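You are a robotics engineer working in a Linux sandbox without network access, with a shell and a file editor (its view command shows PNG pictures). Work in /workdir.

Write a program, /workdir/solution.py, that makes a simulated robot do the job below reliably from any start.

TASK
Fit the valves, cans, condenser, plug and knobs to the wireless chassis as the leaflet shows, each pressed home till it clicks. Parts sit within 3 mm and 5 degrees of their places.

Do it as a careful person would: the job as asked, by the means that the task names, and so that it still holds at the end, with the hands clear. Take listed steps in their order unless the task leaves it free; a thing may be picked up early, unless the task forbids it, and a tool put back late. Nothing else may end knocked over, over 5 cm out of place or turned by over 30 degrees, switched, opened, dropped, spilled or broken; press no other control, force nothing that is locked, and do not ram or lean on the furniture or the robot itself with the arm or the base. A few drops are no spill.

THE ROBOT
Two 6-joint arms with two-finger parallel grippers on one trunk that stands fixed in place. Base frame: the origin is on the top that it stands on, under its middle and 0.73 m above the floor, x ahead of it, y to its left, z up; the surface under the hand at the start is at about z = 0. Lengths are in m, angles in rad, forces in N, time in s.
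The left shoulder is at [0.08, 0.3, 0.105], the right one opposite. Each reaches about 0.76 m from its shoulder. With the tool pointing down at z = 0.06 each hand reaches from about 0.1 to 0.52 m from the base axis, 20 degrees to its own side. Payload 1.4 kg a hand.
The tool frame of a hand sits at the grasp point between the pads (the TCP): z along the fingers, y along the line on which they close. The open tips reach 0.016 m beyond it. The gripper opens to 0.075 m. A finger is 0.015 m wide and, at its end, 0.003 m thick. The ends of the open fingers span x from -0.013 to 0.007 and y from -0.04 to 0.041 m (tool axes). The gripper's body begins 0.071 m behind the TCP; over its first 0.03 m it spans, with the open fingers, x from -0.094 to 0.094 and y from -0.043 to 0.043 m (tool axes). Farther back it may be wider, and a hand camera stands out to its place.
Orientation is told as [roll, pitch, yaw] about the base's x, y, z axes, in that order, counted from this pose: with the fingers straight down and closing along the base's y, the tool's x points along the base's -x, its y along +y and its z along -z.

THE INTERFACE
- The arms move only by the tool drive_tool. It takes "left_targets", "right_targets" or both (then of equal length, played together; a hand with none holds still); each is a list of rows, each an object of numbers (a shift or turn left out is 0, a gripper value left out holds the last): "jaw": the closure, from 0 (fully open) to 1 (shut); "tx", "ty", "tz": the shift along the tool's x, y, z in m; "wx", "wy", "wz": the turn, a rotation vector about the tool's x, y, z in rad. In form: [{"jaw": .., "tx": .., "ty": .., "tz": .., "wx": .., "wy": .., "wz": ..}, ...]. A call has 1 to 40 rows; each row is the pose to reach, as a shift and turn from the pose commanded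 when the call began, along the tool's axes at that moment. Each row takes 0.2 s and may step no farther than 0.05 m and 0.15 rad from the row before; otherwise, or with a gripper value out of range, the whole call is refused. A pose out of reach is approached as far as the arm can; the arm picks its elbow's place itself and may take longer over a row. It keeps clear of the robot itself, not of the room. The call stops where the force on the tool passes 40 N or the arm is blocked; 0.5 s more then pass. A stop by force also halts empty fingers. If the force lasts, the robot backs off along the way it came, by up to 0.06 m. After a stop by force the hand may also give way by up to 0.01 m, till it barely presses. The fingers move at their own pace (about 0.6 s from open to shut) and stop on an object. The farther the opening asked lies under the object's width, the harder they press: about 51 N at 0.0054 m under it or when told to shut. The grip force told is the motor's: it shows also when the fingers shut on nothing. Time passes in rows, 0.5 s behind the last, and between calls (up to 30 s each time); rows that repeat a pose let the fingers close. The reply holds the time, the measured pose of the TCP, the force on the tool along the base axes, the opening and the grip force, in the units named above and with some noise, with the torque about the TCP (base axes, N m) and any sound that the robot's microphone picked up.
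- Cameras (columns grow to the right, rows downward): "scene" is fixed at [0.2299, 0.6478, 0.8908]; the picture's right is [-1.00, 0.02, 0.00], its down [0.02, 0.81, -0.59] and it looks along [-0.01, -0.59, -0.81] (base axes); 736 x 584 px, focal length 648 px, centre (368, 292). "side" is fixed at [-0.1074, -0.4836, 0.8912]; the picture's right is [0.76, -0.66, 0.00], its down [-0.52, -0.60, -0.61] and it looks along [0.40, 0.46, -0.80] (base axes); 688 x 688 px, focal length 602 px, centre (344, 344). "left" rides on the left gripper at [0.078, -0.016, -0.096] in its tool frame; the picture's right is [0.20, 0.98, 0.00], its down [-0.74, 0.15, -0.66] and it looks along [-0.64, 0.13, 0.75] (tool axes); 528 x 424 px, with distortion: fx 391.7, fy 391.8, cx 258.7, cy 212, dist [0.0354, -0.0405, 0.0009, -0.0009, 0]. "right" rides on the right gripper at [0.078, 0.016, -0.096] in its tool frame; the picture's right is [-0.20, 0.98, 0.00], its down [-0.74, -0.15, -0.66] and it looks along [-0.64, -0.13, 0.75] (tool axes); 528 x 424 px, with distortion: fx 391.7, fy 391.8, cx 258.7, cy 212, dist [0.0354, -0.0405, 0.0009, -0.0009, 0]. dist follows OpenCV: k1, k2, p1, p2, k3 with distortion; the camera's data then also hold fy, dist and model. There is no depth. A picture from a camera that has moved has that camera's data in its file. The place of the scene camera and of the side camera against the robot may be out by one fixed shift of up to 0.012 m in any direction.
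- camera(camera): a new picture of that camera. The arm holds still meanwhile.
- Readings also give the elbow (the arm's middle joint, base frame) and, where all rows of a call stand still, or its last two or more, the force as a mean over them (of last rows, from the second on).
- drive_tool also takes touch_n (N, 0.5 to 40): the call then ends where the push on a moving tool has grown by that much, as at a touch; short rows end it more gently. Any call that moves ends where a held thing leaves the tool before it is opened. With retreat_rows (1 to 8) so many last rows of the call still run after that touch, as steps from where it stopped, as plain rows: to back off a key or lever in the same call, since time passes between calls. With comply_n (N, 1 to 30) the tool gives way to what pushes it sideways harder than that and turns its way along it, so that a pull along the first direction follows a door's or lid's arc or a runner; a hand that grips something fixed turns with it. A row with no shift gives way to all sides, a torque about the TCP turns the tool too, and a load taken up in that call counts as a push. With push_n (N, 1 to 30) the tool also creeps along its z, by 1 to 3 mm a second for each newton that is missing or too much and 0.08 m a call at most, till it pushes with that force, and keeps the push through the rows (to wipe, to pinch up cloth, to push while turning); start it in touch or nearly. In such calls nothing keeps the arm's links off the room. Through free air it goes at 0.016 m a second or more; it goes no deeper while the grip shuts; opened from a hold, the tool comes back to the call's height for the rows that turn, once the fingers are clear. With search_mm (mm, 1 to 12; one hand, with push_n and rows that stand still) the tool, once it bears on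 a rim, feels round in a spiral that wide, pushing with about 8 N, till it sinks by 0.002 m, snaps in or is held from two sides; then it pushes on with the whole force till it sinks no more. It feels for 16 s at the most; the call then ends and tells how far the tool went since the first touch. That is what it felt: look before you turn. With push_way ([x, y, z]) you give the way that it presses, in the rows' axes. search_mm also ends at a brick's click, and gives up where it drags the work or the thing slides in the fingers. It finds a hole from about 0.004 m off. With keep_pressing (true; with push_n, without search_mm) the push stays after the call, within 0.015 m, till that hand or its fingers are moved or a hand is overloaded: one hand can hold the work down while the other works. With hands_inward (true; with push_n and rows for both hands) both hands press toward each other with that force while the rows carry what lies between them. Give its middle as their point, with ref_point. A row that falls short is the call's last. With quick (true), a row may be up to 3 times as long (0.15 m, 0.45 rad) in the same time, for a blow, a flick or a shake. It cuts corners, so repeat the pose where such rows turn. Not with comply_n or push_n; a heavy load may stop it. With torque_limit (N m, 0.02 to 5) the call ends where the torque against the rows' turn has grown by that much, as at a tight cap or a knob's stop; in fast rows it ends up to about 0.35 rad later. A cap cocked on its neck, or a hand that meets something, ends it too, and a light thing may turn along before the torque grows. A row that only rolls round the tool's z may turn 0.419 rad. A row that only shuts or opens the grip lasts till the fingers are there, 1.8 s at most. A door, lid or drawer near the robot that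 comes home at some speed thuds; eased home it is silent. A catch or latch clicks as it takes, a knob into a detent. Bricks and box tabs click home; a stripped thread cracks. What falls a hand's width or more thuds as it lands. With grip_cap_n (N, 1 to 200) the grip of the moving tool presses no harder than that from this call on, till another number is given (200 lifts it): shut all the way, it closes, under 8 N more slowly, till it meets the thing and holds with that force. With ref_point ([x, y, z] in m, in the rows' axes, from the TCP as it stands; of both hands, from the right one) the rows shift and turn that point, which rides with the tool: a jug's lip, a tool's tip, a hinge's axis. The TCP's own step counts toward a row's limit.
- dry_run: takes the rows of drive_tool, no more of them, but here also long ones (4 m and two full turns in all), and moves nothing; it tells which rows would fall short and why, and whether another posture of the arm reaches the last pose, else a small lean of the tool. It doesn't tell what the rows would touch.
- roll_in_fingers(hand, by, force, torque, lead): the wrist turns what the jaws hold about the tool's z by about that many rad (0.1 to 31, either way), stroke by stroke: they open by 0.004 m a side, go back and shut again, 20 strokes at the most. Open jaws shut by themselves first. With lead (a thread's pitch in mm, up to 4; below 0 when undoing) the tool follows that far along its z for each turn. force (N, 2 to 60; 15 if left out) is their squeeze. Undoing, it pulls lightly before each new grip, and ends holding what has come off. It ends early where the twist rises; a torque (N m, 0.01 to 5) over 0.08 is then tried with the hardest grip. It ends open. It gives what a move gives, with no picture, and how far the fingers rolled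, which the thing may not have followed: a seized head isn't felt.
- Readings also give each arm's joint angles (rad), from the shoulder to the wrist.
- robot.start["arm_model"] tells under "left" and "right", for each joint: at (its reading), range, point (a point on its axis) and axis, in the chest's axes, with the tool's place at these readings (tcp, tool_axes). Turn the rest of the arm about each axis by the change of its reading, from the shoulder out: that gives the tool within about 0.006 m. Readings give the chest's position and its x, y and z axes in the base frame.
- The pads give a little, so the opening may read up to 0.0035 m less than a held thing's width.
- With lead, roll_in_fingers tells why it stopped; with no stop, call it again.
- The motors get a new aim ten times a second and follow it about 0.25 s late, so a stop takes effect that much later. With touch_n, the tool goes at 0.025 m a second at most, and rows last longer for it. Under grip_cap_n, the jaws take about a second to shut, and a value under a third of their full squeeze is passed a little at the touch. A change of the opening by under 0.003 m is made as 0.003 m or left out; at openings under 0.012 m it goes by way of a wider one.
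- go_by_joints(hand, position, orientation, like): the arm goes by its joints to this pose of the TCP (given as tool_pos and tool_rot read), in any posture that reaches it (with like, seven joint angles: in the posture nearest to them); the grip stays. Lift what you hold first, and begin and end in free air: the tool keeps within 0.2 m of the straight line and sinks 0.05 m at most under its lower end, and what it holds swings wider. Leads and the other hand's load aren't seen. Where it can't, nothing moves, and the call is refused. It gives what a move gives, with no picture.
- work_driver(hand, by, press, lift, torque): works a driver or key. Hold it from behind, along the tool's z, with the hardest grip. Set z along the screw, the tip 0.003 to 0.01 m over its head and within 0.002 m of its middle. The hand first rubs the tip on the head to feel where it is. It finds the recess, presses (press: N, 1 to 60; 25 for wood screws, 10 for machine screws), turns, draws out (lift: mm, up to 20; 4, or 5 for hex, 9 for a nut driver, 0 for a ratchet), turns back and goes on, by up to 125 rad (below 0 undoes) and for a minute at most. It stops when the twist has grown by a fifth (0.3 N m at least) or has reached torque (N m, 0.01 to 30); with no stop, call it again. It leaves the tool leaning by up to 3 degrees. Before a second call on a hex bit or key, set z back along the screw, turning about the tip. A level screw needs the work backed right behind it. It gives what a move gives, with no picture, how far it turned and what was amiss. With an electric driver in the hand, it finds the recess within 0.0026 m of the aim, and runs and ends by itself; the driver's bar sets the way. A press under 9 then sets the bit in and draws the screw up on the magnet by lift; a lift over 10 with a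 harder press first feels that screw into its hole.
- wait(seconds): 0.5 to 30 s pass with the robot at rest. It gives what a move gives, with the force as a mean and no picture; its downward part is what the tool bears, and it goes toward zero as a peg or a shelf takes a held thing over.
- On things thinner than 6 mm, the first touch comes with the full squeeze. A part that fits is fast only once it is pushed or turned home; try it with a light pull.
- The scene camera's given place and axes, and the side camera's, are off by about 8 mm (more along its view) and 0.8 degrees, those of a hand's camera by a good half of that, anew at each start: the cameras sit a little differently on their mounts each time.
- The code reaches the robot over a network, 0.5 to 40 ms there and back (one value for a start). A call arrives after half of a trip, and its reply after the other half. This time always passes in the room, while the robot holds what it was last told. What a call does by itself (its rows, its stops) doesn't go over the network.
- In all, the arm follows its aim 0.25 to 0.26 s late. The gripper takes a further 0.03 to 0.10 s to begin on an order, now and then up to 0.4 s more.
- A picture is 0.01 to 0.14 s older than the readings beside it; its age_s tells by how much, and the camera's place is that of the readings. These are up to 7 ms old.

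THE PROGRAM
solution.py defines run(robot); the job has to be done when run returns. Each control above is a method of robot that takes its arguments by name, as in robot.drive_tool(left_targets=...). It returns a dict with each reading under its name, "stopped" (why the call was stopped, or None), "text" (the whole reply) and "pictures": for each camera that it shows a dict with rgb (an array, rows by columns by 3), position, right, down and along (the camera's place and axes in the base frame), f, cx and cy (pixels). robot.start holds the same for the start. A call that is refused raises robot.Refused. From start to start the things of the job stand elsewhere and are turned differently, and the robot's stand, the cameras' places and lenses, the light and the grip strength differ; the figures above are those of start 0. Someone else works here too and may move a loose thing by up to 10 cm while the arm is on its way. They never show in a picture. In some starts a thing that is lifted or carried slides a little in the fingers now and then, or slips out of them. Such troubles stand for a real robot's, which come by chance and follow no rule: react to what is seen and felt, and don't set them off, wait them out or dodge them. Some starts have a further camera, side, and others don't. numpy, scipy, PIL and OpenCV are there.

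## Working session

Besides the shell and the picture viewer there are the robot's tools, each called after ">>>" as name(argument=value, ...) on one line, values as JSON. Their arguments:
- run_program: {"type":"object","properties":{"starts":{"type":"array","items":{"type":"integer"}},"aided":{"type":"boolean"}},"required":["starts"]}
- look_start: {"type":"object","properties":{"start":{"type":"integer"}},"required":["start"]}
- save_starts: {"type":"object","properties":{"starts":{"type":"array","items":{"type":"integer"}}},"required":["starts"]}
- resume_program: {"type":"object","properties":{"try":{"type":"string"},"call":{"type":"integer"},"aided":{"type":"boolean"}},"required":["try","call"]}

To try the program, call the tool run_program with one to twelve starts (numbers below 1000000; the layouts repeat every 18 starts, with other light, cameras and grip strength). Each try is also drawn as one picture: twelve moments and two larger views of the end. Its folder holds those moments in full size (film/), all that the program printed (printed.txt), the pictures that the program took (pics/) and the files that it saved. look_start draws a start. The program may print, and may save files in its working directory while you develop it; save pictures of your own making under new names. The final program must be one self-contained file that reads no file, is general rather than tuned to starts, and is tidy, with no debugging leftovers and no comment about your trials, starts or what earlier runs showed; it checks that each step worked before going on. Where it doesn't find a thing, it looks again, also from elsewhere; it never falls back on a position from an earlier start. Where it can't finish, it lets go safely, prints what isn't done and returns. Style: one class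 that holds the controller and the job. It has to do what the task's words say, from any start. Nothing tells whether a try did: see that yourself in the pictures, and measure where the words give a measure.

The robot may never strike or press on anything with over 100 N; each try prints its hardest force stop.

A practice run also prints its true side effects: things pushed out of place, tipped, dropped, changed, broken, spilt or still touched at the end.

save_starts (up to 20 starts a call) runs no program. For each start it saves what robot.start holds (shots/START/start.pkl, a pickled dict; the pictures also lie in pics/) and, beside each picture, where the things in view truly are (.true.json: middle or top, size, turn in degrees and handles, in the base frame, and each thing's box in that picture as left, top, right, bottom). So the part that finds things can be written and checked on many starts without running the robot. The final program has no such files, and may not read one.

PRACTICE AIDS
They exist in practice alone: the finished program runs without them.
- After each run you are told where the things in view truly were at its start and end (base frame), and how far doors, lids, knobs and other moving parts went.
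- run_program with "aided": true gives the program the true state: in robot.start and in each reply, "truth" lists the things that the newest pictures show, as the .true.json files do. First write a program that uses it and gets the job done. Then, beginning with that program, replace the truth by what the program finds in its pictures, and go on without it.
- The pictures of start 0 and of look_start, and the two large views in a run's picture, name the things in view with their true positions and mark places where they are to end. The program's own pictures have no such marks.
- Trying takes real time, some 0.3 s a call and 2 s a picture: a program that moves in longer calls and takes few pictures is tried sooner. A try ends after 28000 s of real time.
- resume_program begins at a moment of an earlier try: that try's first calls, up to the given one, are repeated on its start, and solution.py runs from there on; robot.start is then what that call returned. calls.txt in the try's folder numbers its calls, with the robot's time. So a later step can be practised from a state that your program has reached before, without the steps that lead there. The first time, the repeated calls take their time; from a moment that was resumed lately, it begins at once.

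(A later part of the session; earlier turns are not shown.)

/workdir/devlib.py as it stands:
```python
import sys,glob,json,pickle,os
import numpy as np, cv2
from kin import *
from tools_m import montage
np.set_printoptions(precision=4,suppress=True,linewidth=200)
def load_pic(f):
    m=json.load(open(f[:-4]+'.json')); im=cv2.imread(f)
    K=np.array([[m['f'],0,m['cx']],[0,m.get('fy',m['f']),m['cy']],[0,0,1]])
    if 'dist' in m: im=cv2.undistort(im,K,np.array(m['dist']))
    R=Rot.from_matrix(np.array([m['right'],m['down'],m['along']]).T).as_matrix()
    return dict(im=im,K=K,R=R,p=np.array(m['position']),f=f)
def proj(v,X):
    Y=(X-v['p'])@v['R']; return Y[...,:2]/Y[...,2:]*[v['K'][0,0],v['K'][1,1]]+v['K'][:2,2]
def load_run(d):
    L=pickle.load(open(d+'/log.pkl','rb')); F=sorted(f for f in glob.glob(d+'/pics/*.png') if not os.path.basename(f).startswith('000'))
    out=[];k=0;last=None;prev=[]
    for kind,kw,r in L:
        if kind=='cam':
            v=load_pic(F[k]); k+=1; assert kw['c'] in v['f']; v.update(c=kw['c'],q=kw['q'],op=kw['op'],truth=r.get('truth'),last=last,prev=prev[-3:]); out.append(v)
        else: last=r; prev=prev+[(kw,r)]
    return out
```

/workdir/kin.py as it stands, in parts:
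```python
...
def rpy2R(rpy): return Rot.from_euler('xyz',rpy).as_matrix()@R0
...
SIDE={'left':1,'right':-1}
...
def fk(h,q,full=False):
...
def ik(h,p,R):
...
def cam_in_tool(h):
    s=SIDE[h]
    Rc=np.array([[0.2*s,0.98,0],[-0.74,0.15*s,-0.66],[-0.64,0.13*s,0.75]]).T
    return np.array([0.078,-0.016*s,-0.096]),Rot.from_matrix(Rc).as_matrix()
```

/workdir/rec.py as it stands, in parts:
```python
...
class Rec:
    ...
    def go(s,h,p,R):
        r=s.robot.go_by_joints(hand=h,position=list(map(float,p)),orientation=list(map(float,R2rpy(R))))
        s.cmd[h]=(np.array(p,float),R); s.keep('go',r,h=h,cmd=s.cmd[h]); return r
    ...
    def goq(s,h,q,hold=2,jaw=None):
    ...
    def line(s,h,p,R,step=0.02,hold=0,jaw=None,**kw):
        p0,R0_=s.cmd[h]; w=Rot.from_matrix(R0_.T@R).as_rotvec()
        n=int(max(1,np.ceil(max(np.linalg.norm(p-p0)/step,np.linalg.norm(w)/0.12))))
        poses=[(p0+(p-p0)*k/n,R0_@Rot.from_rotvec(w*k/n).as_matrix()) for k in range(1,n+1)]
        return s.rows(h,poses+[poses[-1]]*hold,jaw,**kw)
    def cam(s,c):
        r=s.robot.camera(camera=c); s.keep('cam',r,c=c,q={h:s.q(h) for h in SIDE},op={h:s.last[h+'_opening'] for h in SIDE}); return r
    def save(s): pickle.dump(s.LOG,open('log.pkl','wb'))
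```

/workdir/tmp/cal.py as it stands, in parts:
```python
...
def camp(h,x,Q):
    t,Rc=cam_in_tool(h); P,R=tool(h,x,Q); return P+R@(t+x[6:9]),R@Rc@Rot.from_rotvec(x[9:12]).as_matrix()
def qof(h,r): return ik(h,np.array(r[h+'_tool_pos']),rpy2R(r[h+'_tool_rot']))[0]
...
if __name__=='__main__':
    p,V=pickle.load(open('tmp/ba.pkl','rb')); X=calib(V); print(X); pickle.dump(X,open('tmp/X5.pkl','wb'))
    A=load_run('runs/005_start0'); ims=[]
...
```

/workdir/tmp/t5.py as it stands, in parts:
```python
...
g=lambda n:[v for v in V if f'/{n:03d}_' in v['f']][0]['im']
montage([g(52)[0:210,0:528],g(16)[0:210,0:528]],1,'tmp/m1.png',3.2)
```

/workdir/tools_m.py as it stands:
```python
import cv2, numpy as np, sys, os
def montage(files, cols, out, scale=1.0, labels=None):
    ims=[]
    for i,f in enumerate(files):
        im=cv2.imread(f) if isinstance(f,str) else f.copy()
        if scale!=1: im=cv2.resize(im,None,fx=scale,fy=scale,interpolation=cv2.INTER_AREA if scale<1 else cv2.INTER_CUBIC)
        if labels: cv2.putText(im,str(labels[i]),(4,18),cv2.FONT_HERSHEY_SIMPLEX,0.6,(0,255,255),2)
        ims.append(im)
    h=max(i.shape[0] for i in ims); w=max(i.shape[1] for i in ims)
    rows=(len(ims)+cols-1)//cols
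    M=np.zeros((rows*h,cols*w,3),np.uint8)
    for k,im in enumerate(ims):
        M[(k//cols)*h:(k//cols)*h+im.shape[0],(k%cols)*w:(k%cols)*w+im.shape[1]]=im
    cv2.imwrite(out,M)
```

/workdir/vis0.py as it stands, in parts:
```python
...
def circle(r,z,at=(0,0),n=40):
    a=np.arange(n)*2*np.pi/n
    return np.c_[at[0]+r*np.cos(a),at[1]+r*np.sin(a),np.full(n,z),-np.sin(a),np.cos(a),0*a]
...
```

View /workdir/tmp/m0.png

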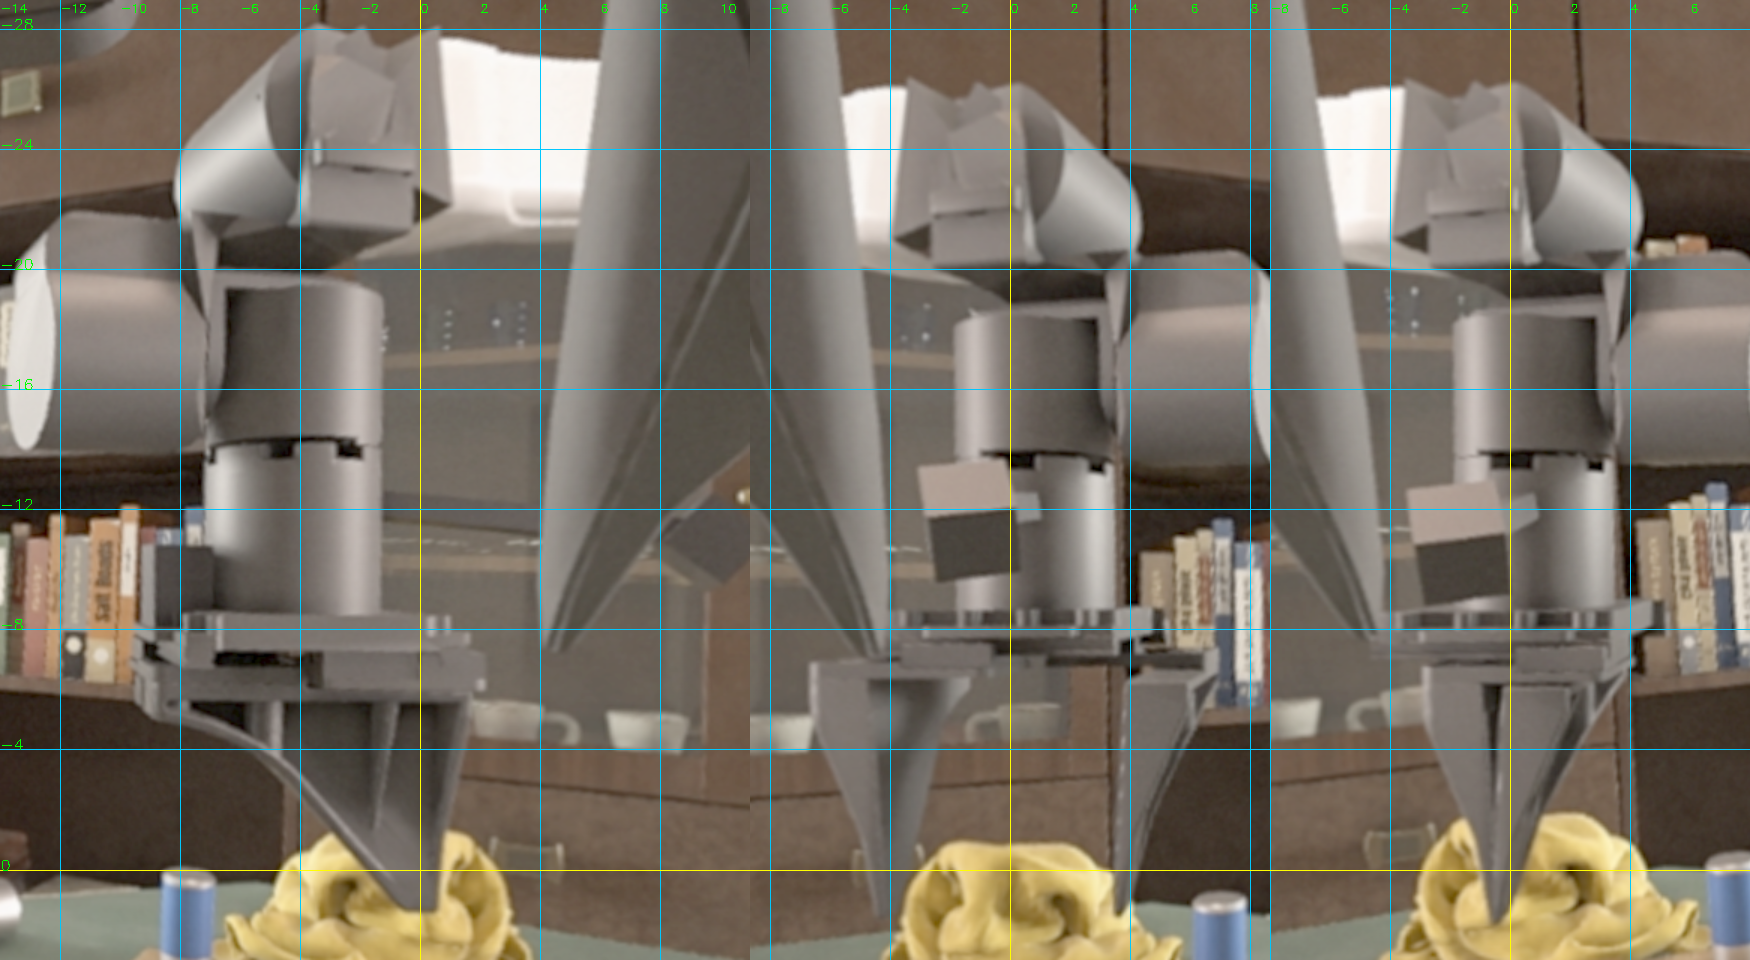

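```bash
cd /workdir
cat kin.py rec.py > solution.py; cat >> solution.py <<'EOF'
def run(robot):
    S=Rec(robot); rng=np.random.default_rng(1)
    park={h:np.array([0.3*SIDE[h],-0.2,1.4,1.3,0,0]) for h in SIDE}
    for h in SIDE: S.go(h,np.array([0.33,0.3*SIDE[h],0.22]),rpy2R([0,-0.4,0])); S.goq(h,park[h])
    body=np.array([[x,y,z] for x in(-0.094,0.094) for y in (-.045,.045) for z in(-0.06,-0.12)]+[[0,y,0.016] for y in (-.04,.04)]+[[-0.12,0,-0.2]])
    def ok(h,q):
        p,R=fk(h,q); B=p[...,None,:]+body@np.swapaxes(R,-1,-2)
        return (B[...,2].min(-1)>0.085)&(np.where(B[...,1]>-0.2,B[...,0]-0.55*B[...,2],0).max(-1)<0.44)&(np.hypot(B[...,0]-0.06,B[...,1]-0.3*SIDE[h]).min(-1)>0.09)&((B[...,1]*SIDE[h]).min(-1)>-0.2)
    for h in SIDE:
        t,Rc=cam_in_tool(h)
        Q=rng.uniform([-1.3,-0.7,0.5,0.2,-1.3,-2.0],[1.3,1.3,2.6,1.48,1.3,2.0],(500000,6))
        p,R=fk(h,Q); cp=p+R@t; d=(R@Rc)@np.array([0,-0.25,1]); k=(0.02-cp[:,2])/d[:,2]; hit=cp+k[:,None]*d
        q=park[h]
        for th in robot.start['truth']:
            c=th['centre']
            if c[1]*SIDE[h]<0.1 or 'size' not in th or 'board' in th['name']: continue
            good=(k>0.1)&(k<0.24)&(np.hypot(hit[:,0]-c[0],hit[:,1]-c[1])<0.02)&(d[:,2]<-0.5)
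            QQ=Q[good]; QQ=QQ[ok(h,QQ)]; n=0
            for qq in QQ:
                if np.abs(qq-q).max()<2.5 and ok(h,q+(qq-q)*np.linspace(0,1,15)[:,None]).all():
                    S.goq(h,qq,hold=3); S.cam(h); S.LOG[-1][1]['aim']=th; q=qq; n+=1
                    if n>=3: break
            print(th['name'],len(QQ),n)
        S.goq(h,np.array([q[0],-0.2,1.3,1.2,0,0])); S.goq(h,park[h])
    S.save()
EOF
```

```text
(no output)
```

>>> run_program(starts=[0], aided=true)

```text
start 0: the program ran to its end; ended at 118 s after 80 calls; force stops 0; side effects: none; picture: runs/006_start0/film.png
truly, at the start (base frame, m): wireless chassis middle [0.33, 0.005, 0.04], turned -90.0 degrees; red valve middle [0.143, 0.346, 0.016], turned 139.0 degrees; gold valve middle [0.366, 0.211, 0.027], turned 35.0 degrees; grey valve middle [0.429, 0.383, 0.015], turned 86.0 degrees; slim glass valve middle [0.286, 0.193, 0.024], turned 128.0 degrees; fat glass valve middle [0.327, 0.369, 0.02], turned 83.0 degrees; screening can middle [0.413, -0.188, 0.029], turned 137.0 degrees; screening can middle [0.563, -0.345, 0.019], turned 152.0 degrees; blue condenser middle [0.415, -0.337, 0.04], turned -90.0 degrees; brown knob middle [0.263, -0.352, 0.02], turned 45.0 degrees; cream knob middle [0.303, -0.2, 0.02], turned -92.0 degrees; brown knob middle [0.243, -0.27, 0.02], turned -9.0 degrees; black voltage plug middle [0.342, -0.284, 0.017], turned -73.0 degrees; valve board middle [0.34, 0.27, 0.01], turned -90.0 degrees; knob board middle [0.34, -0.275, 0.011], turned -90.0 degrees; checked cloth middle [0.33, 0.477, 0.022], its own corners [[0.297, 0.388, 0.001], [0.413, 0.452, 0.001], [0.427, 0.48, 0.001], [0.192, 0.529, 0.001]], 28% lying open
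truly, at the end (base frame, m): wireless chassis middle [0.33, 0.005, 0.04], turned -90.0 degrees; red valve middle [0.143, 0.346, 0.016], turned 139.0 degrees; gold valve middle [0.366, 0.211, 0.027], turned 35.0 degrees; grey valve middle [0.429, 0.383, 0.015], turned 86.0 degrees; slim glass valve middle [0.286, 0.193, 0.024], turned 128.0 degrees; fat glass valve middle [0.327, 0.369, 0.02], turned 83.0 degrees; screening can middle [0.413, -0.188, 0.029], turned 137.0 degrees; screening can middle [0.563, -0.345, 0.019], turned 152.0 degrees; blue condenser middle [0.415, -0.337, 0.04], turned -90.0 degrees; brown knob middle [0.263, -0.352, 0.02], turned 45.0 degrees; cream knob middle [0.303, -0.2, 0.02], turned -92.0 degrees; brown knob middle [0.243, -0.27, 0.02], turned -9.0 degrees; black voltage plug middle [0.342, -0.284, 0.017], turned -73.0 degrees; yellow shirt middle [0.317, -0.479, 0.024], its own corners (two of the hem, then the upper outer ends) [[0.221, -0.466, 0.005], [0.403, -0.391, 0.003], [0.36, -0.454, 0.008], [0.323, -0.534, 0.003]], the middle of its top edge [0.293, -0.413, 0.001], 20% lying open; checked cloth middle [0.33, 0.477, 0.022], its own corners [[0.297, 0.388, 0.001], [0.413, 0.452, 0.001], [0.427, 0.48, 0.001], [0.192, 0.529, 0.001]], 28% lying open; knob board middle [0.34, -0.275, 0.011], turned -90.0 degrees
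red valve 0 0
gold valve 22 3
grey valve 14 3
slim glass valve 23 3
fat glass valve 25 3
screening can 15 3
screening can 9 3
blue condenser 10 3
brown knob 29 3
cream knob 23 3
brown knob 15 3
black voltage plug 12 2
```

```bash
cd /workdir; cat > tmp/shape.py <<'EOF'
import sys; sys.path.insert(0,'/workdir'); sys.path.insert(0,'/workdir/tmp')
from cal import *
X=pickle.load(open('tmp/X5.pkl','rb')); A=load_run('runs/006_start0'); L=[kw for k,kw,r in pickle.load(open('runs/006_start0/log.pkl','rb')) if k=='cam']
ims=[]
for v,kw in zip(A,L):
    h=v['c']; v['p'],v['R']=camp(h,X[h],qof(h,v['last'])); th=kw['aim']; c=np.array(th['centre'])
    y=np.radians(th['yaw']+90); ax=np.array([np.cos(y),np.sin(y),0]) if th['tilt']>45 else np.array([0,0,1.])
    d=v['p']-c; s=np.cross(ax,d); s/=np.linalg.norm(s); el=np.degrees(np.arccos(abs(d@ax)/np.linalg.norm(d)))
    a,z=np.meshgrid(np.arange(-0.028,0.028,0.00025),np.arange(0.05,-0.05,-0.00025)); 
    if th['tilt']<45 or 'plug' in th['name']: ax=np.cross(d,s); ax/=np.linalg.norm(ax)
    u=proj(v,c+a[...,None]*s+z[...,None]*ax).astype(np.float32)
    im=cv2.remap(v['im'],u[...,0],u[...,1],cv2.INTER_CUBIC); im=(255*(im/255.)**0.8).astype(np.uint8)
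    for k in range(0,400,40): cv2.line(im,(0,k),(10,k),(0,255,255),1); cv2.line(im,(214,k),(224,k),(0,255,255),1)
    for k in range(-2,3): cv2.line(im,(112+40*k,0),(112+40*k,10),(0,255,255),1)
    cv2.putText(im,f"{v['f'].split('/')[-1][:3]} {el:.0f}",(14,30),0,0.5,(255,255,0)); ims.append(im)
montage(ims[:16],8,'tmp/m0.png'); montage(ims[16:],8,'tmp/m1.png')
EOF
python3 tmp/shape.py
```

```text
(no output)
```

View /workdir/tmp/m0.png

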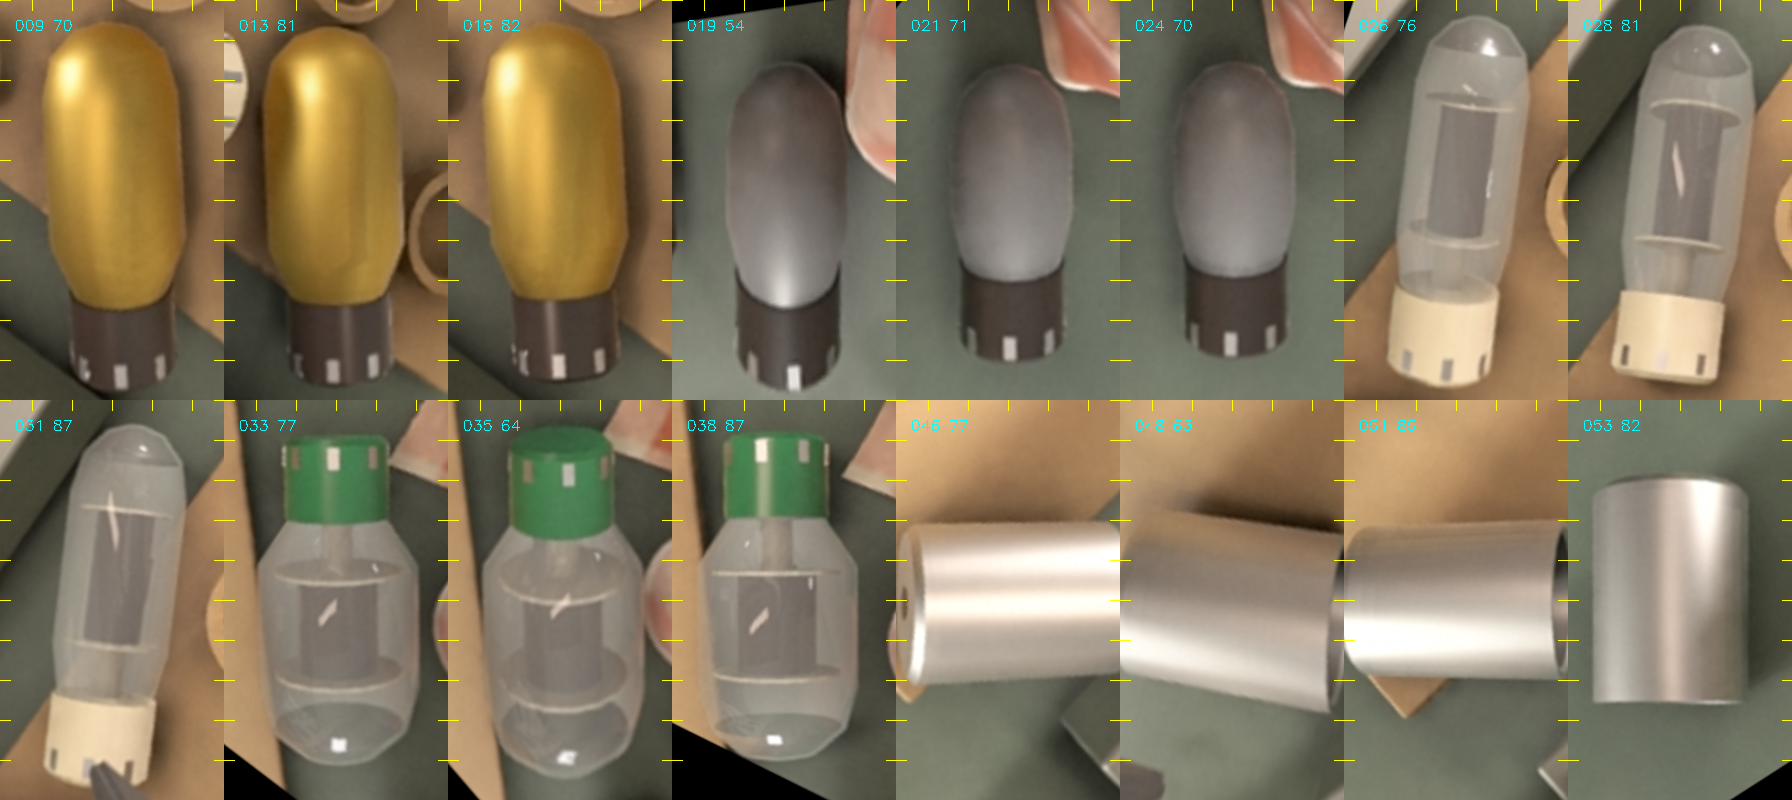

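View /workdir/tmp/m1.png

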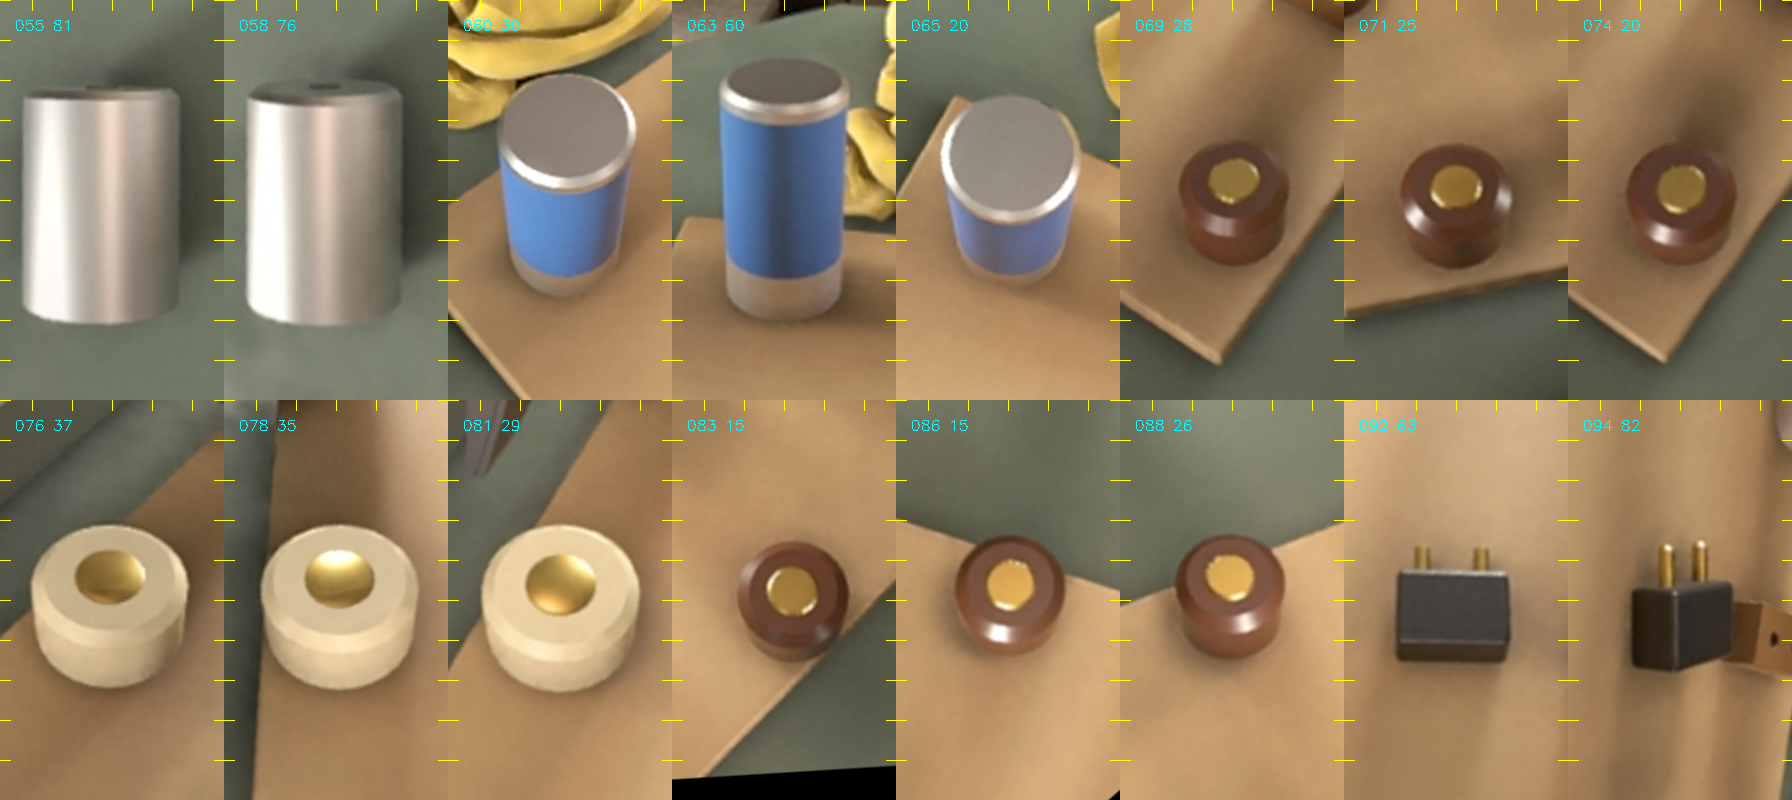

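```bash
cd /workdir
cat > tmp/t6.py <<'EOF'
import sys; sys.path.insert(0,'/workdir')
from devlib import *
L=pickle.load(open('/workdir/runs/004_start0/log.pkl','rb')); h='left'
def jac(h,q):
    p,R=fk(h,q); P,RR=fk(h,q+1e-5*np.eye(6)); return np.c_[P-p,Rot.from_matrix(RR@R.T).as_rotvec()].T/1e-5
E=[];T=[]
for k,kw,r in L[3:]:
    q=ik(h,np.array(r[h+'_tool_pos']),rpy2R(r[h+'_tool_rot']))[0]; qc=ik(h,*kw['cmd'])[0]
    E.append(qc-q); T.append(jac(h,q).T@np.r_[r[h+'_force'],r[h+'_wrist_torque']])
E=np.array(E);T=np.array(T)
for j in range(6):
    a=np.polyfit(E[:,j],T[:,j],1); print(j,a,np.std(T[:,j]-np.polyval(a,E[:,j])),np.corrcoef(E[:,j],T[:,j])[0,1])
print(L[5][2]['text'])
EOF
python3 tmp/t6.py
```

```text
0 [-25.7445   0.046 ] 0.1781512000709982 -0.6355201138418372
1 [ 1.3321 -0.0205] 0.48328204640780453 0.028178964442774762
2 [-69.2494   0.4331] 0.46043754183433155 -0.8886624193333232
3 [-17.0338  -0.0179] 0.5789525361528832 -0.37366570008096023
4 [-1.7326  0.0253] 0.13653626001388028 -0.15605613023884424
5 [-2.1935  0.0129] 0.058247047130763875 -0.4580295278963189
time_s: 5.2
left_tool_pos: [0.3181, 0.2004, 0.2046]
left_tool_rot: [-0.007, -0.354, -0.309]
left_force: [1.1, -0.9, 2.4]
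left_mean force: [0.93, 0.33, 2.85]
left_wrist_torque: [-0.01, 0.06, -0.06]
left_opening: 0.075
left_finger_force: 0.1
left_joint angles: [0.368, -0.098, 0.0, 1.597, 1.288, 1.585, 0.056]
left_elbow: [0.0551, 0.3022, 0.3681]
right_tool_pos: [0.3459, -0.3488, 0.2541]
right_tool_rot: [-0.005, -0.499, -0.007]
right_force: [0.4, 0.9, 1.7]
right_mean force: [0.01, 1.14, 2.02]
right_wrist_torque: [0.0, 0.08, -0.05]
right_opening: 0.075
right_finger_force: 0.0
right_joint angles: [-0.192, -0.106, 0.0, 1.428, 1.328, 1.487, -0.162]
right_elbow: [0.0522, -0.298, 0.3681]
chest position: [-0.0001, -0.0001, 0.105]
chest axes: [[1.0, 0.0, 0.0], [0.0, 1.0, 0.0], [0.0, 0.0, 1.0]]
```

```bash
mkdir -p /workdir/src; cd /workdir; cat > src/a_base.py <<'EOF'
"""Fits the cans, condenser, valves, plug and knobs to the wireless chassis, in the leaflet's order.

The chassis is a known shape, so each hand camera is calibrated on it, together with its arm. Parts
are found by colour and outline in several views. A lying part is passed from one hand to the other
to bring it upright. It is lined up with its place by eye, and pressed till it clicks.
"""
import itertools
from types import SimpleNamespace as Record

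import cv2
import numpy as np
from scipy.optimize import least_squares
from scipy.sparse.csgraph import dijkstra
from scipy.spatial import ConvexHull, cKDTree
from scipy.spatial.distance import cdist
from scipy.spatial.transform import Rotation

MM = 0.001
SIDES = {"left": 1, "right": -1}
OTHER = {"left": "right", "right": "left"}


# ---- Poses are 4 x 4 matrices; these helpers take whole arrays of them ----

def shift(x=0.0, y=0.0, z=0.0):
    offset = np.stack(np.broadcast_arrays(x, y, z), -1)
    pose = np.tile(np.eye(4), offset.shape[:-1] + (1, 1))
    pose[..., :3, 3] = offset
    return pose


def turn(axis, angle):
    i, j = {"x": (1, 2), "y": (2, 0), "z": (0, 1)}[axis]
    pose = np.tile(np.eye(4), np.shape(angle) + (1, 1))
    pose[..., i, i] = pose[..., j, j] = np.cos(angle)
    pose[..., j, i] = np.sin(angle)
    pose[..., i, j] = -np.sin(angle)
    return pose


def inverse(pose):
    result = np.zeros_like(pose)
    result[..., :3, :3] = np.swapaxes(pose[..., :3, :3], -1, -2)
    result[..., :3, 3:] = -result[..., :3, :3] @ pose[..., :3, 3:]
    result[..., 3, 3] = 1
    return result


def place(pose, points):
    return points @ np.swapaxes(pose[..., :3, :3], -1, -2) + pose[..., None, :3, 3]


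def from_vector(vector):
    """The pose given by a shift and a rotation vector."""
    pose = shift(*np.moveaxis(vector[..., :3], -1, 0))
    pose[..., :3, :3] = Rotation.from_rotvec(vector[..., 3:]).as_matrix()
    return pose


def to_vector(pose):
    return np.concatenate([pose[..., :3, 3], Rotation.from_matrix(pose[..., :3, :3]).as_rotvec()], -1)


def grid(*axes):
    return [values.ravel() for values in np.meshgrid(*axes, indexing="ij")]


def norm(vectors):
    return np.linalg.norm(vectors, axis=-1)


def circle_of(count):
    return np.arange(count) * 2 * np.pi / count


# ---- The arms. Joints: swing, shoulder, elbow, wrist pitch, wrist yaw, roll ----

DOWN = turn("y", np.pi)
UPPER_ARM, FOREARM, FOREARM_BEND, WRIST_LINK = 0.264, 0.25224, 0.24017, 0.0741
SHOULDER = np.array([0.02, 0.105])
WRIST_TO_TCP = shift(0.044, 0, 0.1662)
JOINT_LOW = np.array([-2.4, -1.53, 0.035, -1.536, -1.536, -2.059])
JOINT_HIGH = np.array([2.4, 2.059, 3.054, 1.536, 1.536, 2.059])
FRICTION = np.array([8, 16, 15, 20, 16, 12]) * 1e-3      # rad by which a joint stops short
PLAY = np.array([3, 0.3, 0.5, 1, 1.3, 1.4]) * 1e-3       # rad by which a link trails its motor
STIFFNESS = np.array([80, 80, 80, 10, 10, 10.0])         # N m / rad


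def arm_base(hand):
    return shift(0.06, 0.3 * SIDES[hand], 0)


def arm_frames(joints):
    """Frames of the upper arm, forearm, wrist link and tool, counted from the arm's base."""
    swing, shoulder, elbow, pitch, yaw, roll = np.moveaxis(joints, -1, 0)
    upper = turn("z", swing) @ shift(SHOULDER[0], 0, SHOULDER[1]) @ turn("y", shoulder)
    fore = upper @ shift(z=UPPER_ARM) @ turn("y", elbow - FOREARM_BEND)
    wrist = fore @ shift(z=FOREARM) @ turn("y", pitch + FOREARM_BEND) @ shift(z=WRIST_LINK)
    return upper, fore, wrist, wrist @ turn("x", -yaw) @ turn("z", roll) @ WRIST_TO_TCP


def solve_joints(tool):
    """Joints for a tool pose counted from the arm's base, and their distance from any limit."""
    wrist = tool @ inverse(WRIST_TO_TCP)
    swing = np.arctan2(wrist[..., 1, 3], wrist[..., 0, 3])
    wrist = turn("z", -swing) @ wrist
    yaw = np.arcsin(np.clip(wrist[..., 1, 2], -1, 1))
    lean = np.pi + np.arctan2(-wrist[..., 0, 2], -wrist[..., 2, 2])
    rolled = turn("x", yaw) @ turn("y", -lean) @ wrist
    out = wrist[..., 0, 3] - WRIST_LINK * np.sin(lean) - SHOULDER[0]
    up = wrist[..., 2, 3] - WRIST_LINK * np.cos(lean) - SHOULDER[1]
    stretch = (out ** 2 + up ** 2 - UPPER_ARM ** 2 - FOREARM ** 2) / (2 * UPPER_ARM * FOREARM)
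    bend = np.arccos(np.clip(stretch, -1, 1))
    shoulder = np.arctan2(out, up) - np.arctan2(FOREARM * np.sin(bend), UPPER_ARM + FOREARM * np.cos(bend))
    elbow = bend + FOREARM_BEND
    joints = np.stack([swing, shoulder, elbow, lean - shoulder - elbow, yaw,
                       np.arctan2(rolled[..., 1, 0], rolled[..., 0, 0])], -1)
    margin = np.minimum(joints - JOINT_LOW, JOINT_HIGH - joints).min(-1)
    return joints, np.minimum(margin, (bend - 0.35) / 2)


def jacobian(joints):
    """How the tool shifts and turns with each joint, in the base's axes."""
    tool, moved = arm_frames(joints)[3], arm_frames(joints + 1e-5 * np.eye(6))[3]
    return np.c_[moved[:, :3, 3] - tool[:3, 3], to_vector(moved @ inverse(tool))[:, 3:]].T / 1e-5


# ---- Shapes: convex pieces, each of one colour, and edges drawn on them. Sizes are given in mm ----

def turned(profile, at=(0, 0), sides=32):
    """The corners of a piece of revolution, from its (radius, height) pairs."""
    angle = circle_of(sides)
    return MM * np.vstack([np.c_[at[0] + radius * np.cos(angle), at[1] + radius * np.sin(angle),
                                 np.full(sides, height)] for radius, height in profile])


def block(xs, ys, zs):
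    return MM * np.array(list(itertools.product(xs, ys, zs)), float)


def ring_edge(radius, height, at=(0, 0), count=40):
    """Points on an edge, each with the edge's direction."""
    angle = circle_of(count)
    return np.c_[turned([(radius, height)], at, count), -np.sin(angle), np.cos(angle), np.zeros(count)]


def loop_edge(corners, spacing):
    edges, corners = [], np.array(corners, float)
    for start, end in zip(corners, np.roll(corners, -1, 0)):
        count = max(2, round(norm(end - start) / spacing))
        along = (np.arange(count)[:, None] + 0.8) / (count + 0.6)
        edges.append(np.c_[MM * (start + along * (end - start)), np.tile((end - start) / norm(end - start), (count, 1))])
    return np.vstack(edges)


def flat_edge(xs, ys, height, spacing):
    return loop_edge([(xs[i], ys[j], height) for i, j in ((0, 0), (1, 0), (1, 1), (0, 1))], spacing)


def faces_of(corners):
    """The planes that bound a convex piece; many-sided ones are thinned out."""
    planes = ConvexHull(corners[::2] if len(corners) > 100 else corners).equations
    return planes[np.unique(np.round(planes * [20, 20, 20, 1000]), axis=0, return_index=True)[1]]


def make_shape(pieces, edges=(), slab=None, **facts):
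    """A slab is a large piece under the others, whose outline is among the edges."""
    outlined = [corners for _, corners in pieces]
    solids = outlined + ([] if slab is None else [slab])
    return Record(colours=[colour for colour, _ in pieces], outlined=outlined, solids=solids,
                  faces=[faces_of(corners) for corners in solids],
                  edges=np.vstack(edges) if len(edges) else np.zeros((0, 6)), **facts)


def valve_shape(radius, length, base, bulb):
    dome = [(radius * np.cos(angle), length - radius * (1 - np.sin(angle))) for angle in np.radians([0, 40, 72, 89])]
    return make_shape([(base, turned([(11.7, 0), (12.6, 1), (12.6, 20)])),
                       (bulb, turned([(12, 20), (radius, 33.5)] + dome))],
                      length=length * MM, radius=radius * MM, round=True,
                      bands=MM * np.array([(2, 20, 25.2), (33, length - radius + 2, 2 * radius)]))


def knob_shape(radius, cap, colour):
    return make_shape([(colour, turned([(radius - 1, 0), (radius, 15.5), (radius - 3, 19)]))],
                      [ring_edge(cap, 19.4, count=24)],
                      length=20 * MM, radius=radius * MM, round=True, bands=MM * np.array([(1, 17, 2 * radius)]))


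def chassis_shape():
    pieces = [("black", block((75.3, 139.7), (46.6, 81.4), (40, 80))),
              ("copper", block((91.5, 123.5), (39, 89), (48, 72))),
              ("copper", block((98.2, 131.8), (-72.8, -55.2), (40, 50.7))),
              ("steel", turned([(18.7, 40), (18.7, 50.7)], (25, 63)))]
    edges = [flat_edge((-149.4, 149.4), (-94.6, 94.6), 40, 4.5), ring_edge(15.3, 50.7, (25, 63)),
             flat_edge((92.2, 122.8), (57.7, 70.3), 80, 2.5),
             ring_edge(1.9, 50.7, (107.5, -64), 8), ring_edge(1.9, 50.7, (122.5, -64), 8)]
    for x in (-120, -60, 0, 60, 120):
        pieces.append(("brown", turned([(17.5, 40), (17.5, 50.9)], (x, 0))))
        edges += [ring_edge(13.1, 50.9, (x, 0)), flat_edge((x - 15, x + 15), (-26, -20), 40, 2.5)]
    for x in (-115, -45):
        pieces += [("copper", turned([(15.9, 40), (15.9, 44.4)], (x, 63))),
                   ("copper", turned([(6.5, 44.4), (6.5, 75.4)], (x, 63), 16))]
        pieces += [("copper", turned([(7, z - 2.5), (9, z), (7, z + 2.5)], (x, 63), 16)) for z in (56.6, 70.6)]
    for x in (-110, -35, 40):
        pieces += [("gold", turned([(6.9, 40), (6.9, 45.8)], (x, -64), 16)),
                   ("steel", turned([(2.9, 45.8), (2.9, 57)], (x, -64), 12))]
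    return make_shape(pieces, edges, block((-150, 150), (-95, 95), (0, 40)))


def valve_board_shape():
    holders = [(-42, -75), (42, -75), (0, 0), (-42, 75), (42, 75)]
    return make_shape([("wood", turned([(18, 10), (18, 19)], at)) for at in holders],
                      [flat_edge((-80, 80), (-110, 110), 10, 4.5)] + [ring_edge(14, 19, at) for at in holders],
                      block((-80, 80), (-110, 110), (0, 10)), holders=MM * np.array(holders))


def knob_board_shape():
    return make_shape([("copper", block((43.2, 76.8), (-8.8, 8.8), (10, 20.7)))],
                      [flat_edge((-95, 95), (-110, 110), 10, 4.5)], block((-95, 95), (-110, 110), (0, 10)))


def leaflet_shape():
    sheet = [(-220, 0, 2), (220, 0, 2), (220, 150, 262), (-220, 150, 262)]
    stand = MM * np.array(sheet + [(x, y, 0) for x in (-220, 220) for y in (0, 160)], float)
    return make_shape([], [loop_edge(sheet, 6)], stand)


CHASSIS, VALVE_BOARD, KNOB_BOARD, LEAFLET = chassis_shape(), valve_board_shape(), knob_board_shape(), leaflet_shape()

# bands: (from height, to height, width) where the fingers can hold a part.
SHAPES = {
    "can": make_shape([("steel", turned([(19, 0), (19, 50), (17, 52)]))],
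                      [ring_edge(16.5, 0), ring_edge(17, 52), ring_edge(4, 52, count=10)],
                      length=52 * MM, radius=19 * MM, round=True, bands=MM * np.array([(1, 50, 38)])),
    "condenser": make_shape([("steel", turned([(14, 0), (15, 1), (15, 12)])),
                             ("blue", turned([(15.1, 12), (15.1, 55)])),
                             ("steel", turned([(15, 55), (15, 58), (13, 60)]))], [ring_edge(13, 60)],
                            length=60 * MM, radius=15 * MM, round=True, bands=MM * np.array([(2, 58, 30)])),
    "red valve": valve_shape(16, 78, "black", "red"),
    "gold valve": valve_shape(17, 86, "black", "gold"),
    "grey valve": valve_shape(15, 68, "black", "steel"),
    "slim glass valve": valve_shape(14.5, 88, "cream", "glass"),
    "fat glass valve": valve_shape(20, 80, "green", "glass"),
    "plug": make_shape([("black", block((-7, 7), (-14, 14), (10, 30)))]
                       + [("gold", turned([(1.2, 0), (1.9, 1.5), (1.9, 10)], (0, y), 12)) for y in (-7.5, 7.5)],
                       length=30 * MM, radius=7 * MM, round=False, bands=MM * np.array([(11, 29, 28)])),
    "brown knob": knob_shape(13.5, 6, "brown"),
    "cream knob": knob_shape(19, 8.5, "cream"),
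}

# The leaflet's steps: the part, where its foot ends on the chassis, and the height of its foot
# where it enters that place and where it clears it.
STEPS = [
    ("can", (-115, 63, 40), 45, 76), ("can", (-45, 63, 40), 45, 76),
    ("condenser", (25, 63, 40), 51, 51),
    ("red valve", (-120, 0, 43), 51, 51), ("gold valve", (-60, 0, 43), 51, 51), ("grey valve", (0, 0, 43), 51, 51),
    ("slim glass valve", (60, 0, 43), 51, 51), ("fat glass valve", (120, 0, 43), 51, 51),
    ("plug", (115, -64, 41), 51, 51),
    ("brown knob", (-110, -64, 46), 58, 58), ("cream knob", (-35, -64, 46), 58, 58),
    ("brown knob", (40, -64, 46), 58, 58),
]

# ---- The gripper, in the tool's frame ----

FULL_OPENING = 0.075
FINGERTIP = 0.016
# Sections of a finger: (z, back x, front x, thickness).
FINGER = [(15.5, -4, 4, 3), (0, -17, 7, 6), (-15, -29, 9, 10.5), (-36, -48, 13, 19), (-47, -66, 15, 23),
          (-56, -93, 17, 26), (-68, -94, 18, 26)]
PALM = block((-94, 18), (-43, 43), (-86, -60))


def finger_pieces(opening):
    return [MM * np.array([(x, side * (opening / MM / 2 + y), z) for z, back, front, thick in pair
                           for x in (back, front) for y in (0, thick)])
            for side in (-1, 1) for pair in zip(FINGER, FINGER[1:])]


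def finger_points(opening, fine):
    """Points over the outside of both fingers, closer together toward the tips."""
    heights = ([15.5, 12, 8, 4, 0, -5, -10, -16, -23, -30, -38, -47, -56, -66] if fine
               else [15.5, 0, -18, -38, -56])
    table, points = np.array(FINGER[::-1]), []
    for z in heights:
        back, front, thick = (np.interp(z, table[:, 0], table[:, column]) for column in (1, 2, 3))
        xs = np.linspace(back, front, 2 + int((front - back) / ((8 if z > -12 else 14) if fine else 30)))
        section = [(x, y) for x in xs for y in (0, thick)] + [(x, thick / 2) for x in (back, front) if thick > 12]
        points += [(x, side * (opening / MM / 2 + y), z) for x, y in section for side in (-1, 1)]
    return MM * np.c_[points, np.zeros(len(points))]


def palm_balls(hand):
    """Balls (x, y, z, radius) that fill the palm, its motors and the camera on its rod."""
    aside = -17 * SIDES[hand]
    balls = [(x, y, -73, 15) for x in np.linspace(-82, 6, 6) for y in np.linspace(-31, 31, 4)]
    balls += [(-44, 0, z, 32) for z in (-105, -130, -155, -175)] + [(-82, y, -98, 16) for y in (-20, 0, 20)]
    balls += [(x, aside * (x + 20) / 105, -112, 9) for x in (0, 15, 30, 45, 60)] + [(86, aside, -106, 21)]
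    return MM * np.array(balls, float)


# Balls that fill the upper arm, forearm and wrist link, in their own frames.
LINK_BALLS = [MM * np.array(balls, float) for balls in (
    [(0, 0, z, 38) for z in range(0, 240, 34)] + [(0, 0, 264, 50)],
    [(x, 0, z, 36) for x, z in ((-35, 25), (-55, 55), (-45, 90), (-36, 125), (-26, 160), (-16, 195), (-8, 225))]
    + [(0, y, 252, 36) for y in (-15, 15)],
    [(-x, 0, z, 38) for x, z in ((55, -5), (72, -5), (55, -25))])]
EOF
cat > tmp/t7.py <<'EOF'
import sys; sys.path.insert(0,'/workdir'); sys.path.insert(0,'/workdir/tmp'); sys.path.insert(0,'/workdir/src')
from cal import *
import a_base as B
q=np.array([0.3,0.2,1.5,1.2,0.4,0.7]); T=B.arm_base('left')@B.arm_frames(q)[3]; p,R=fk('left',q); print(np.abs(T[:3,3]-p).max(),np.abs(T[:3,:3]-R).max(),B.solve_joints(B.arm_frames(q)[3]))
X=pickle.load(open('tmp/X5.pkl','rb')); A=load_run('runs/005_start0'); A6=load_run('runs/006_start0')
ims=[]
def poly(im,v,P,c,s):
    u=proj(v,P); cv2.polylines(im,[np.round((cv2.convexHull(u.astype(np.float32))+0.5)*s*4-2).astype(np.int32)],True,c,1,cv2.LINE_AA,2)
for v in (A6[0],A6[-3]):
    h=v['c']; v['p'],v['R']=camp(h,X[h],qof(h,v['last'])); P,R=tool(h,X[h],qof(h,v['last'])); im=cv2.resize((255*(v['im']/255.)**0.6).astype(np.uint8),None,fx=1.8,fy=1.8)
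    for pc in B.finger_pieces(0.075)+[B.PALM]: poly(im,v,pc@R.T+P,(0,255,0),1.8)
    ims.append(im)
for v in (A[0],[v for v in A if '/142_' in v['f']][0]):
    if v['c']=='left': v['p'],v['R']=camp('left',X['left'],qof('left',v['last']))
    s=1.3 if v['c']=='scene' else 1.8
    im=cv2.resize((255*(v['im']/255.)**0.6).astype(np.uint8),None,fx=s,fy=s)
    for h in (SIDE if v['c']=='scene' else ['right']):
        F=B.arm_frames(qof(h,v['last'])+X[h][:6]); 
        for T,b in zip(F,B.LINK_BALLS+[np.vstack([B.palm_balls(h),B.finger_points(0.075,True)])]):
            C=B.place(B.arm_base(h)@B.from_vector(X[h][12:])@T,b[:,:3])
            for c,r in zip(C,b[:,3]):
                d=(c-v['p'])@v['R'][:,2]
                if d>0.05: cv2.circle(im,tuple((proj(v,c)*s).astype(int)),max(1,int(r*v['K'][0,0]/d*s)),(0,255,0),1)
    ims.append(im)
montage(ims,2,'tmp/m0.png')
EOF
python3 tmp/t7.py
```

```text
2.487956300145644e-07 1.1102230246251565e-16 (array([0.3, 0.2, 1.5, 1.2, 0.4, 0.7]), np.float64(0.3360000000000001))
```

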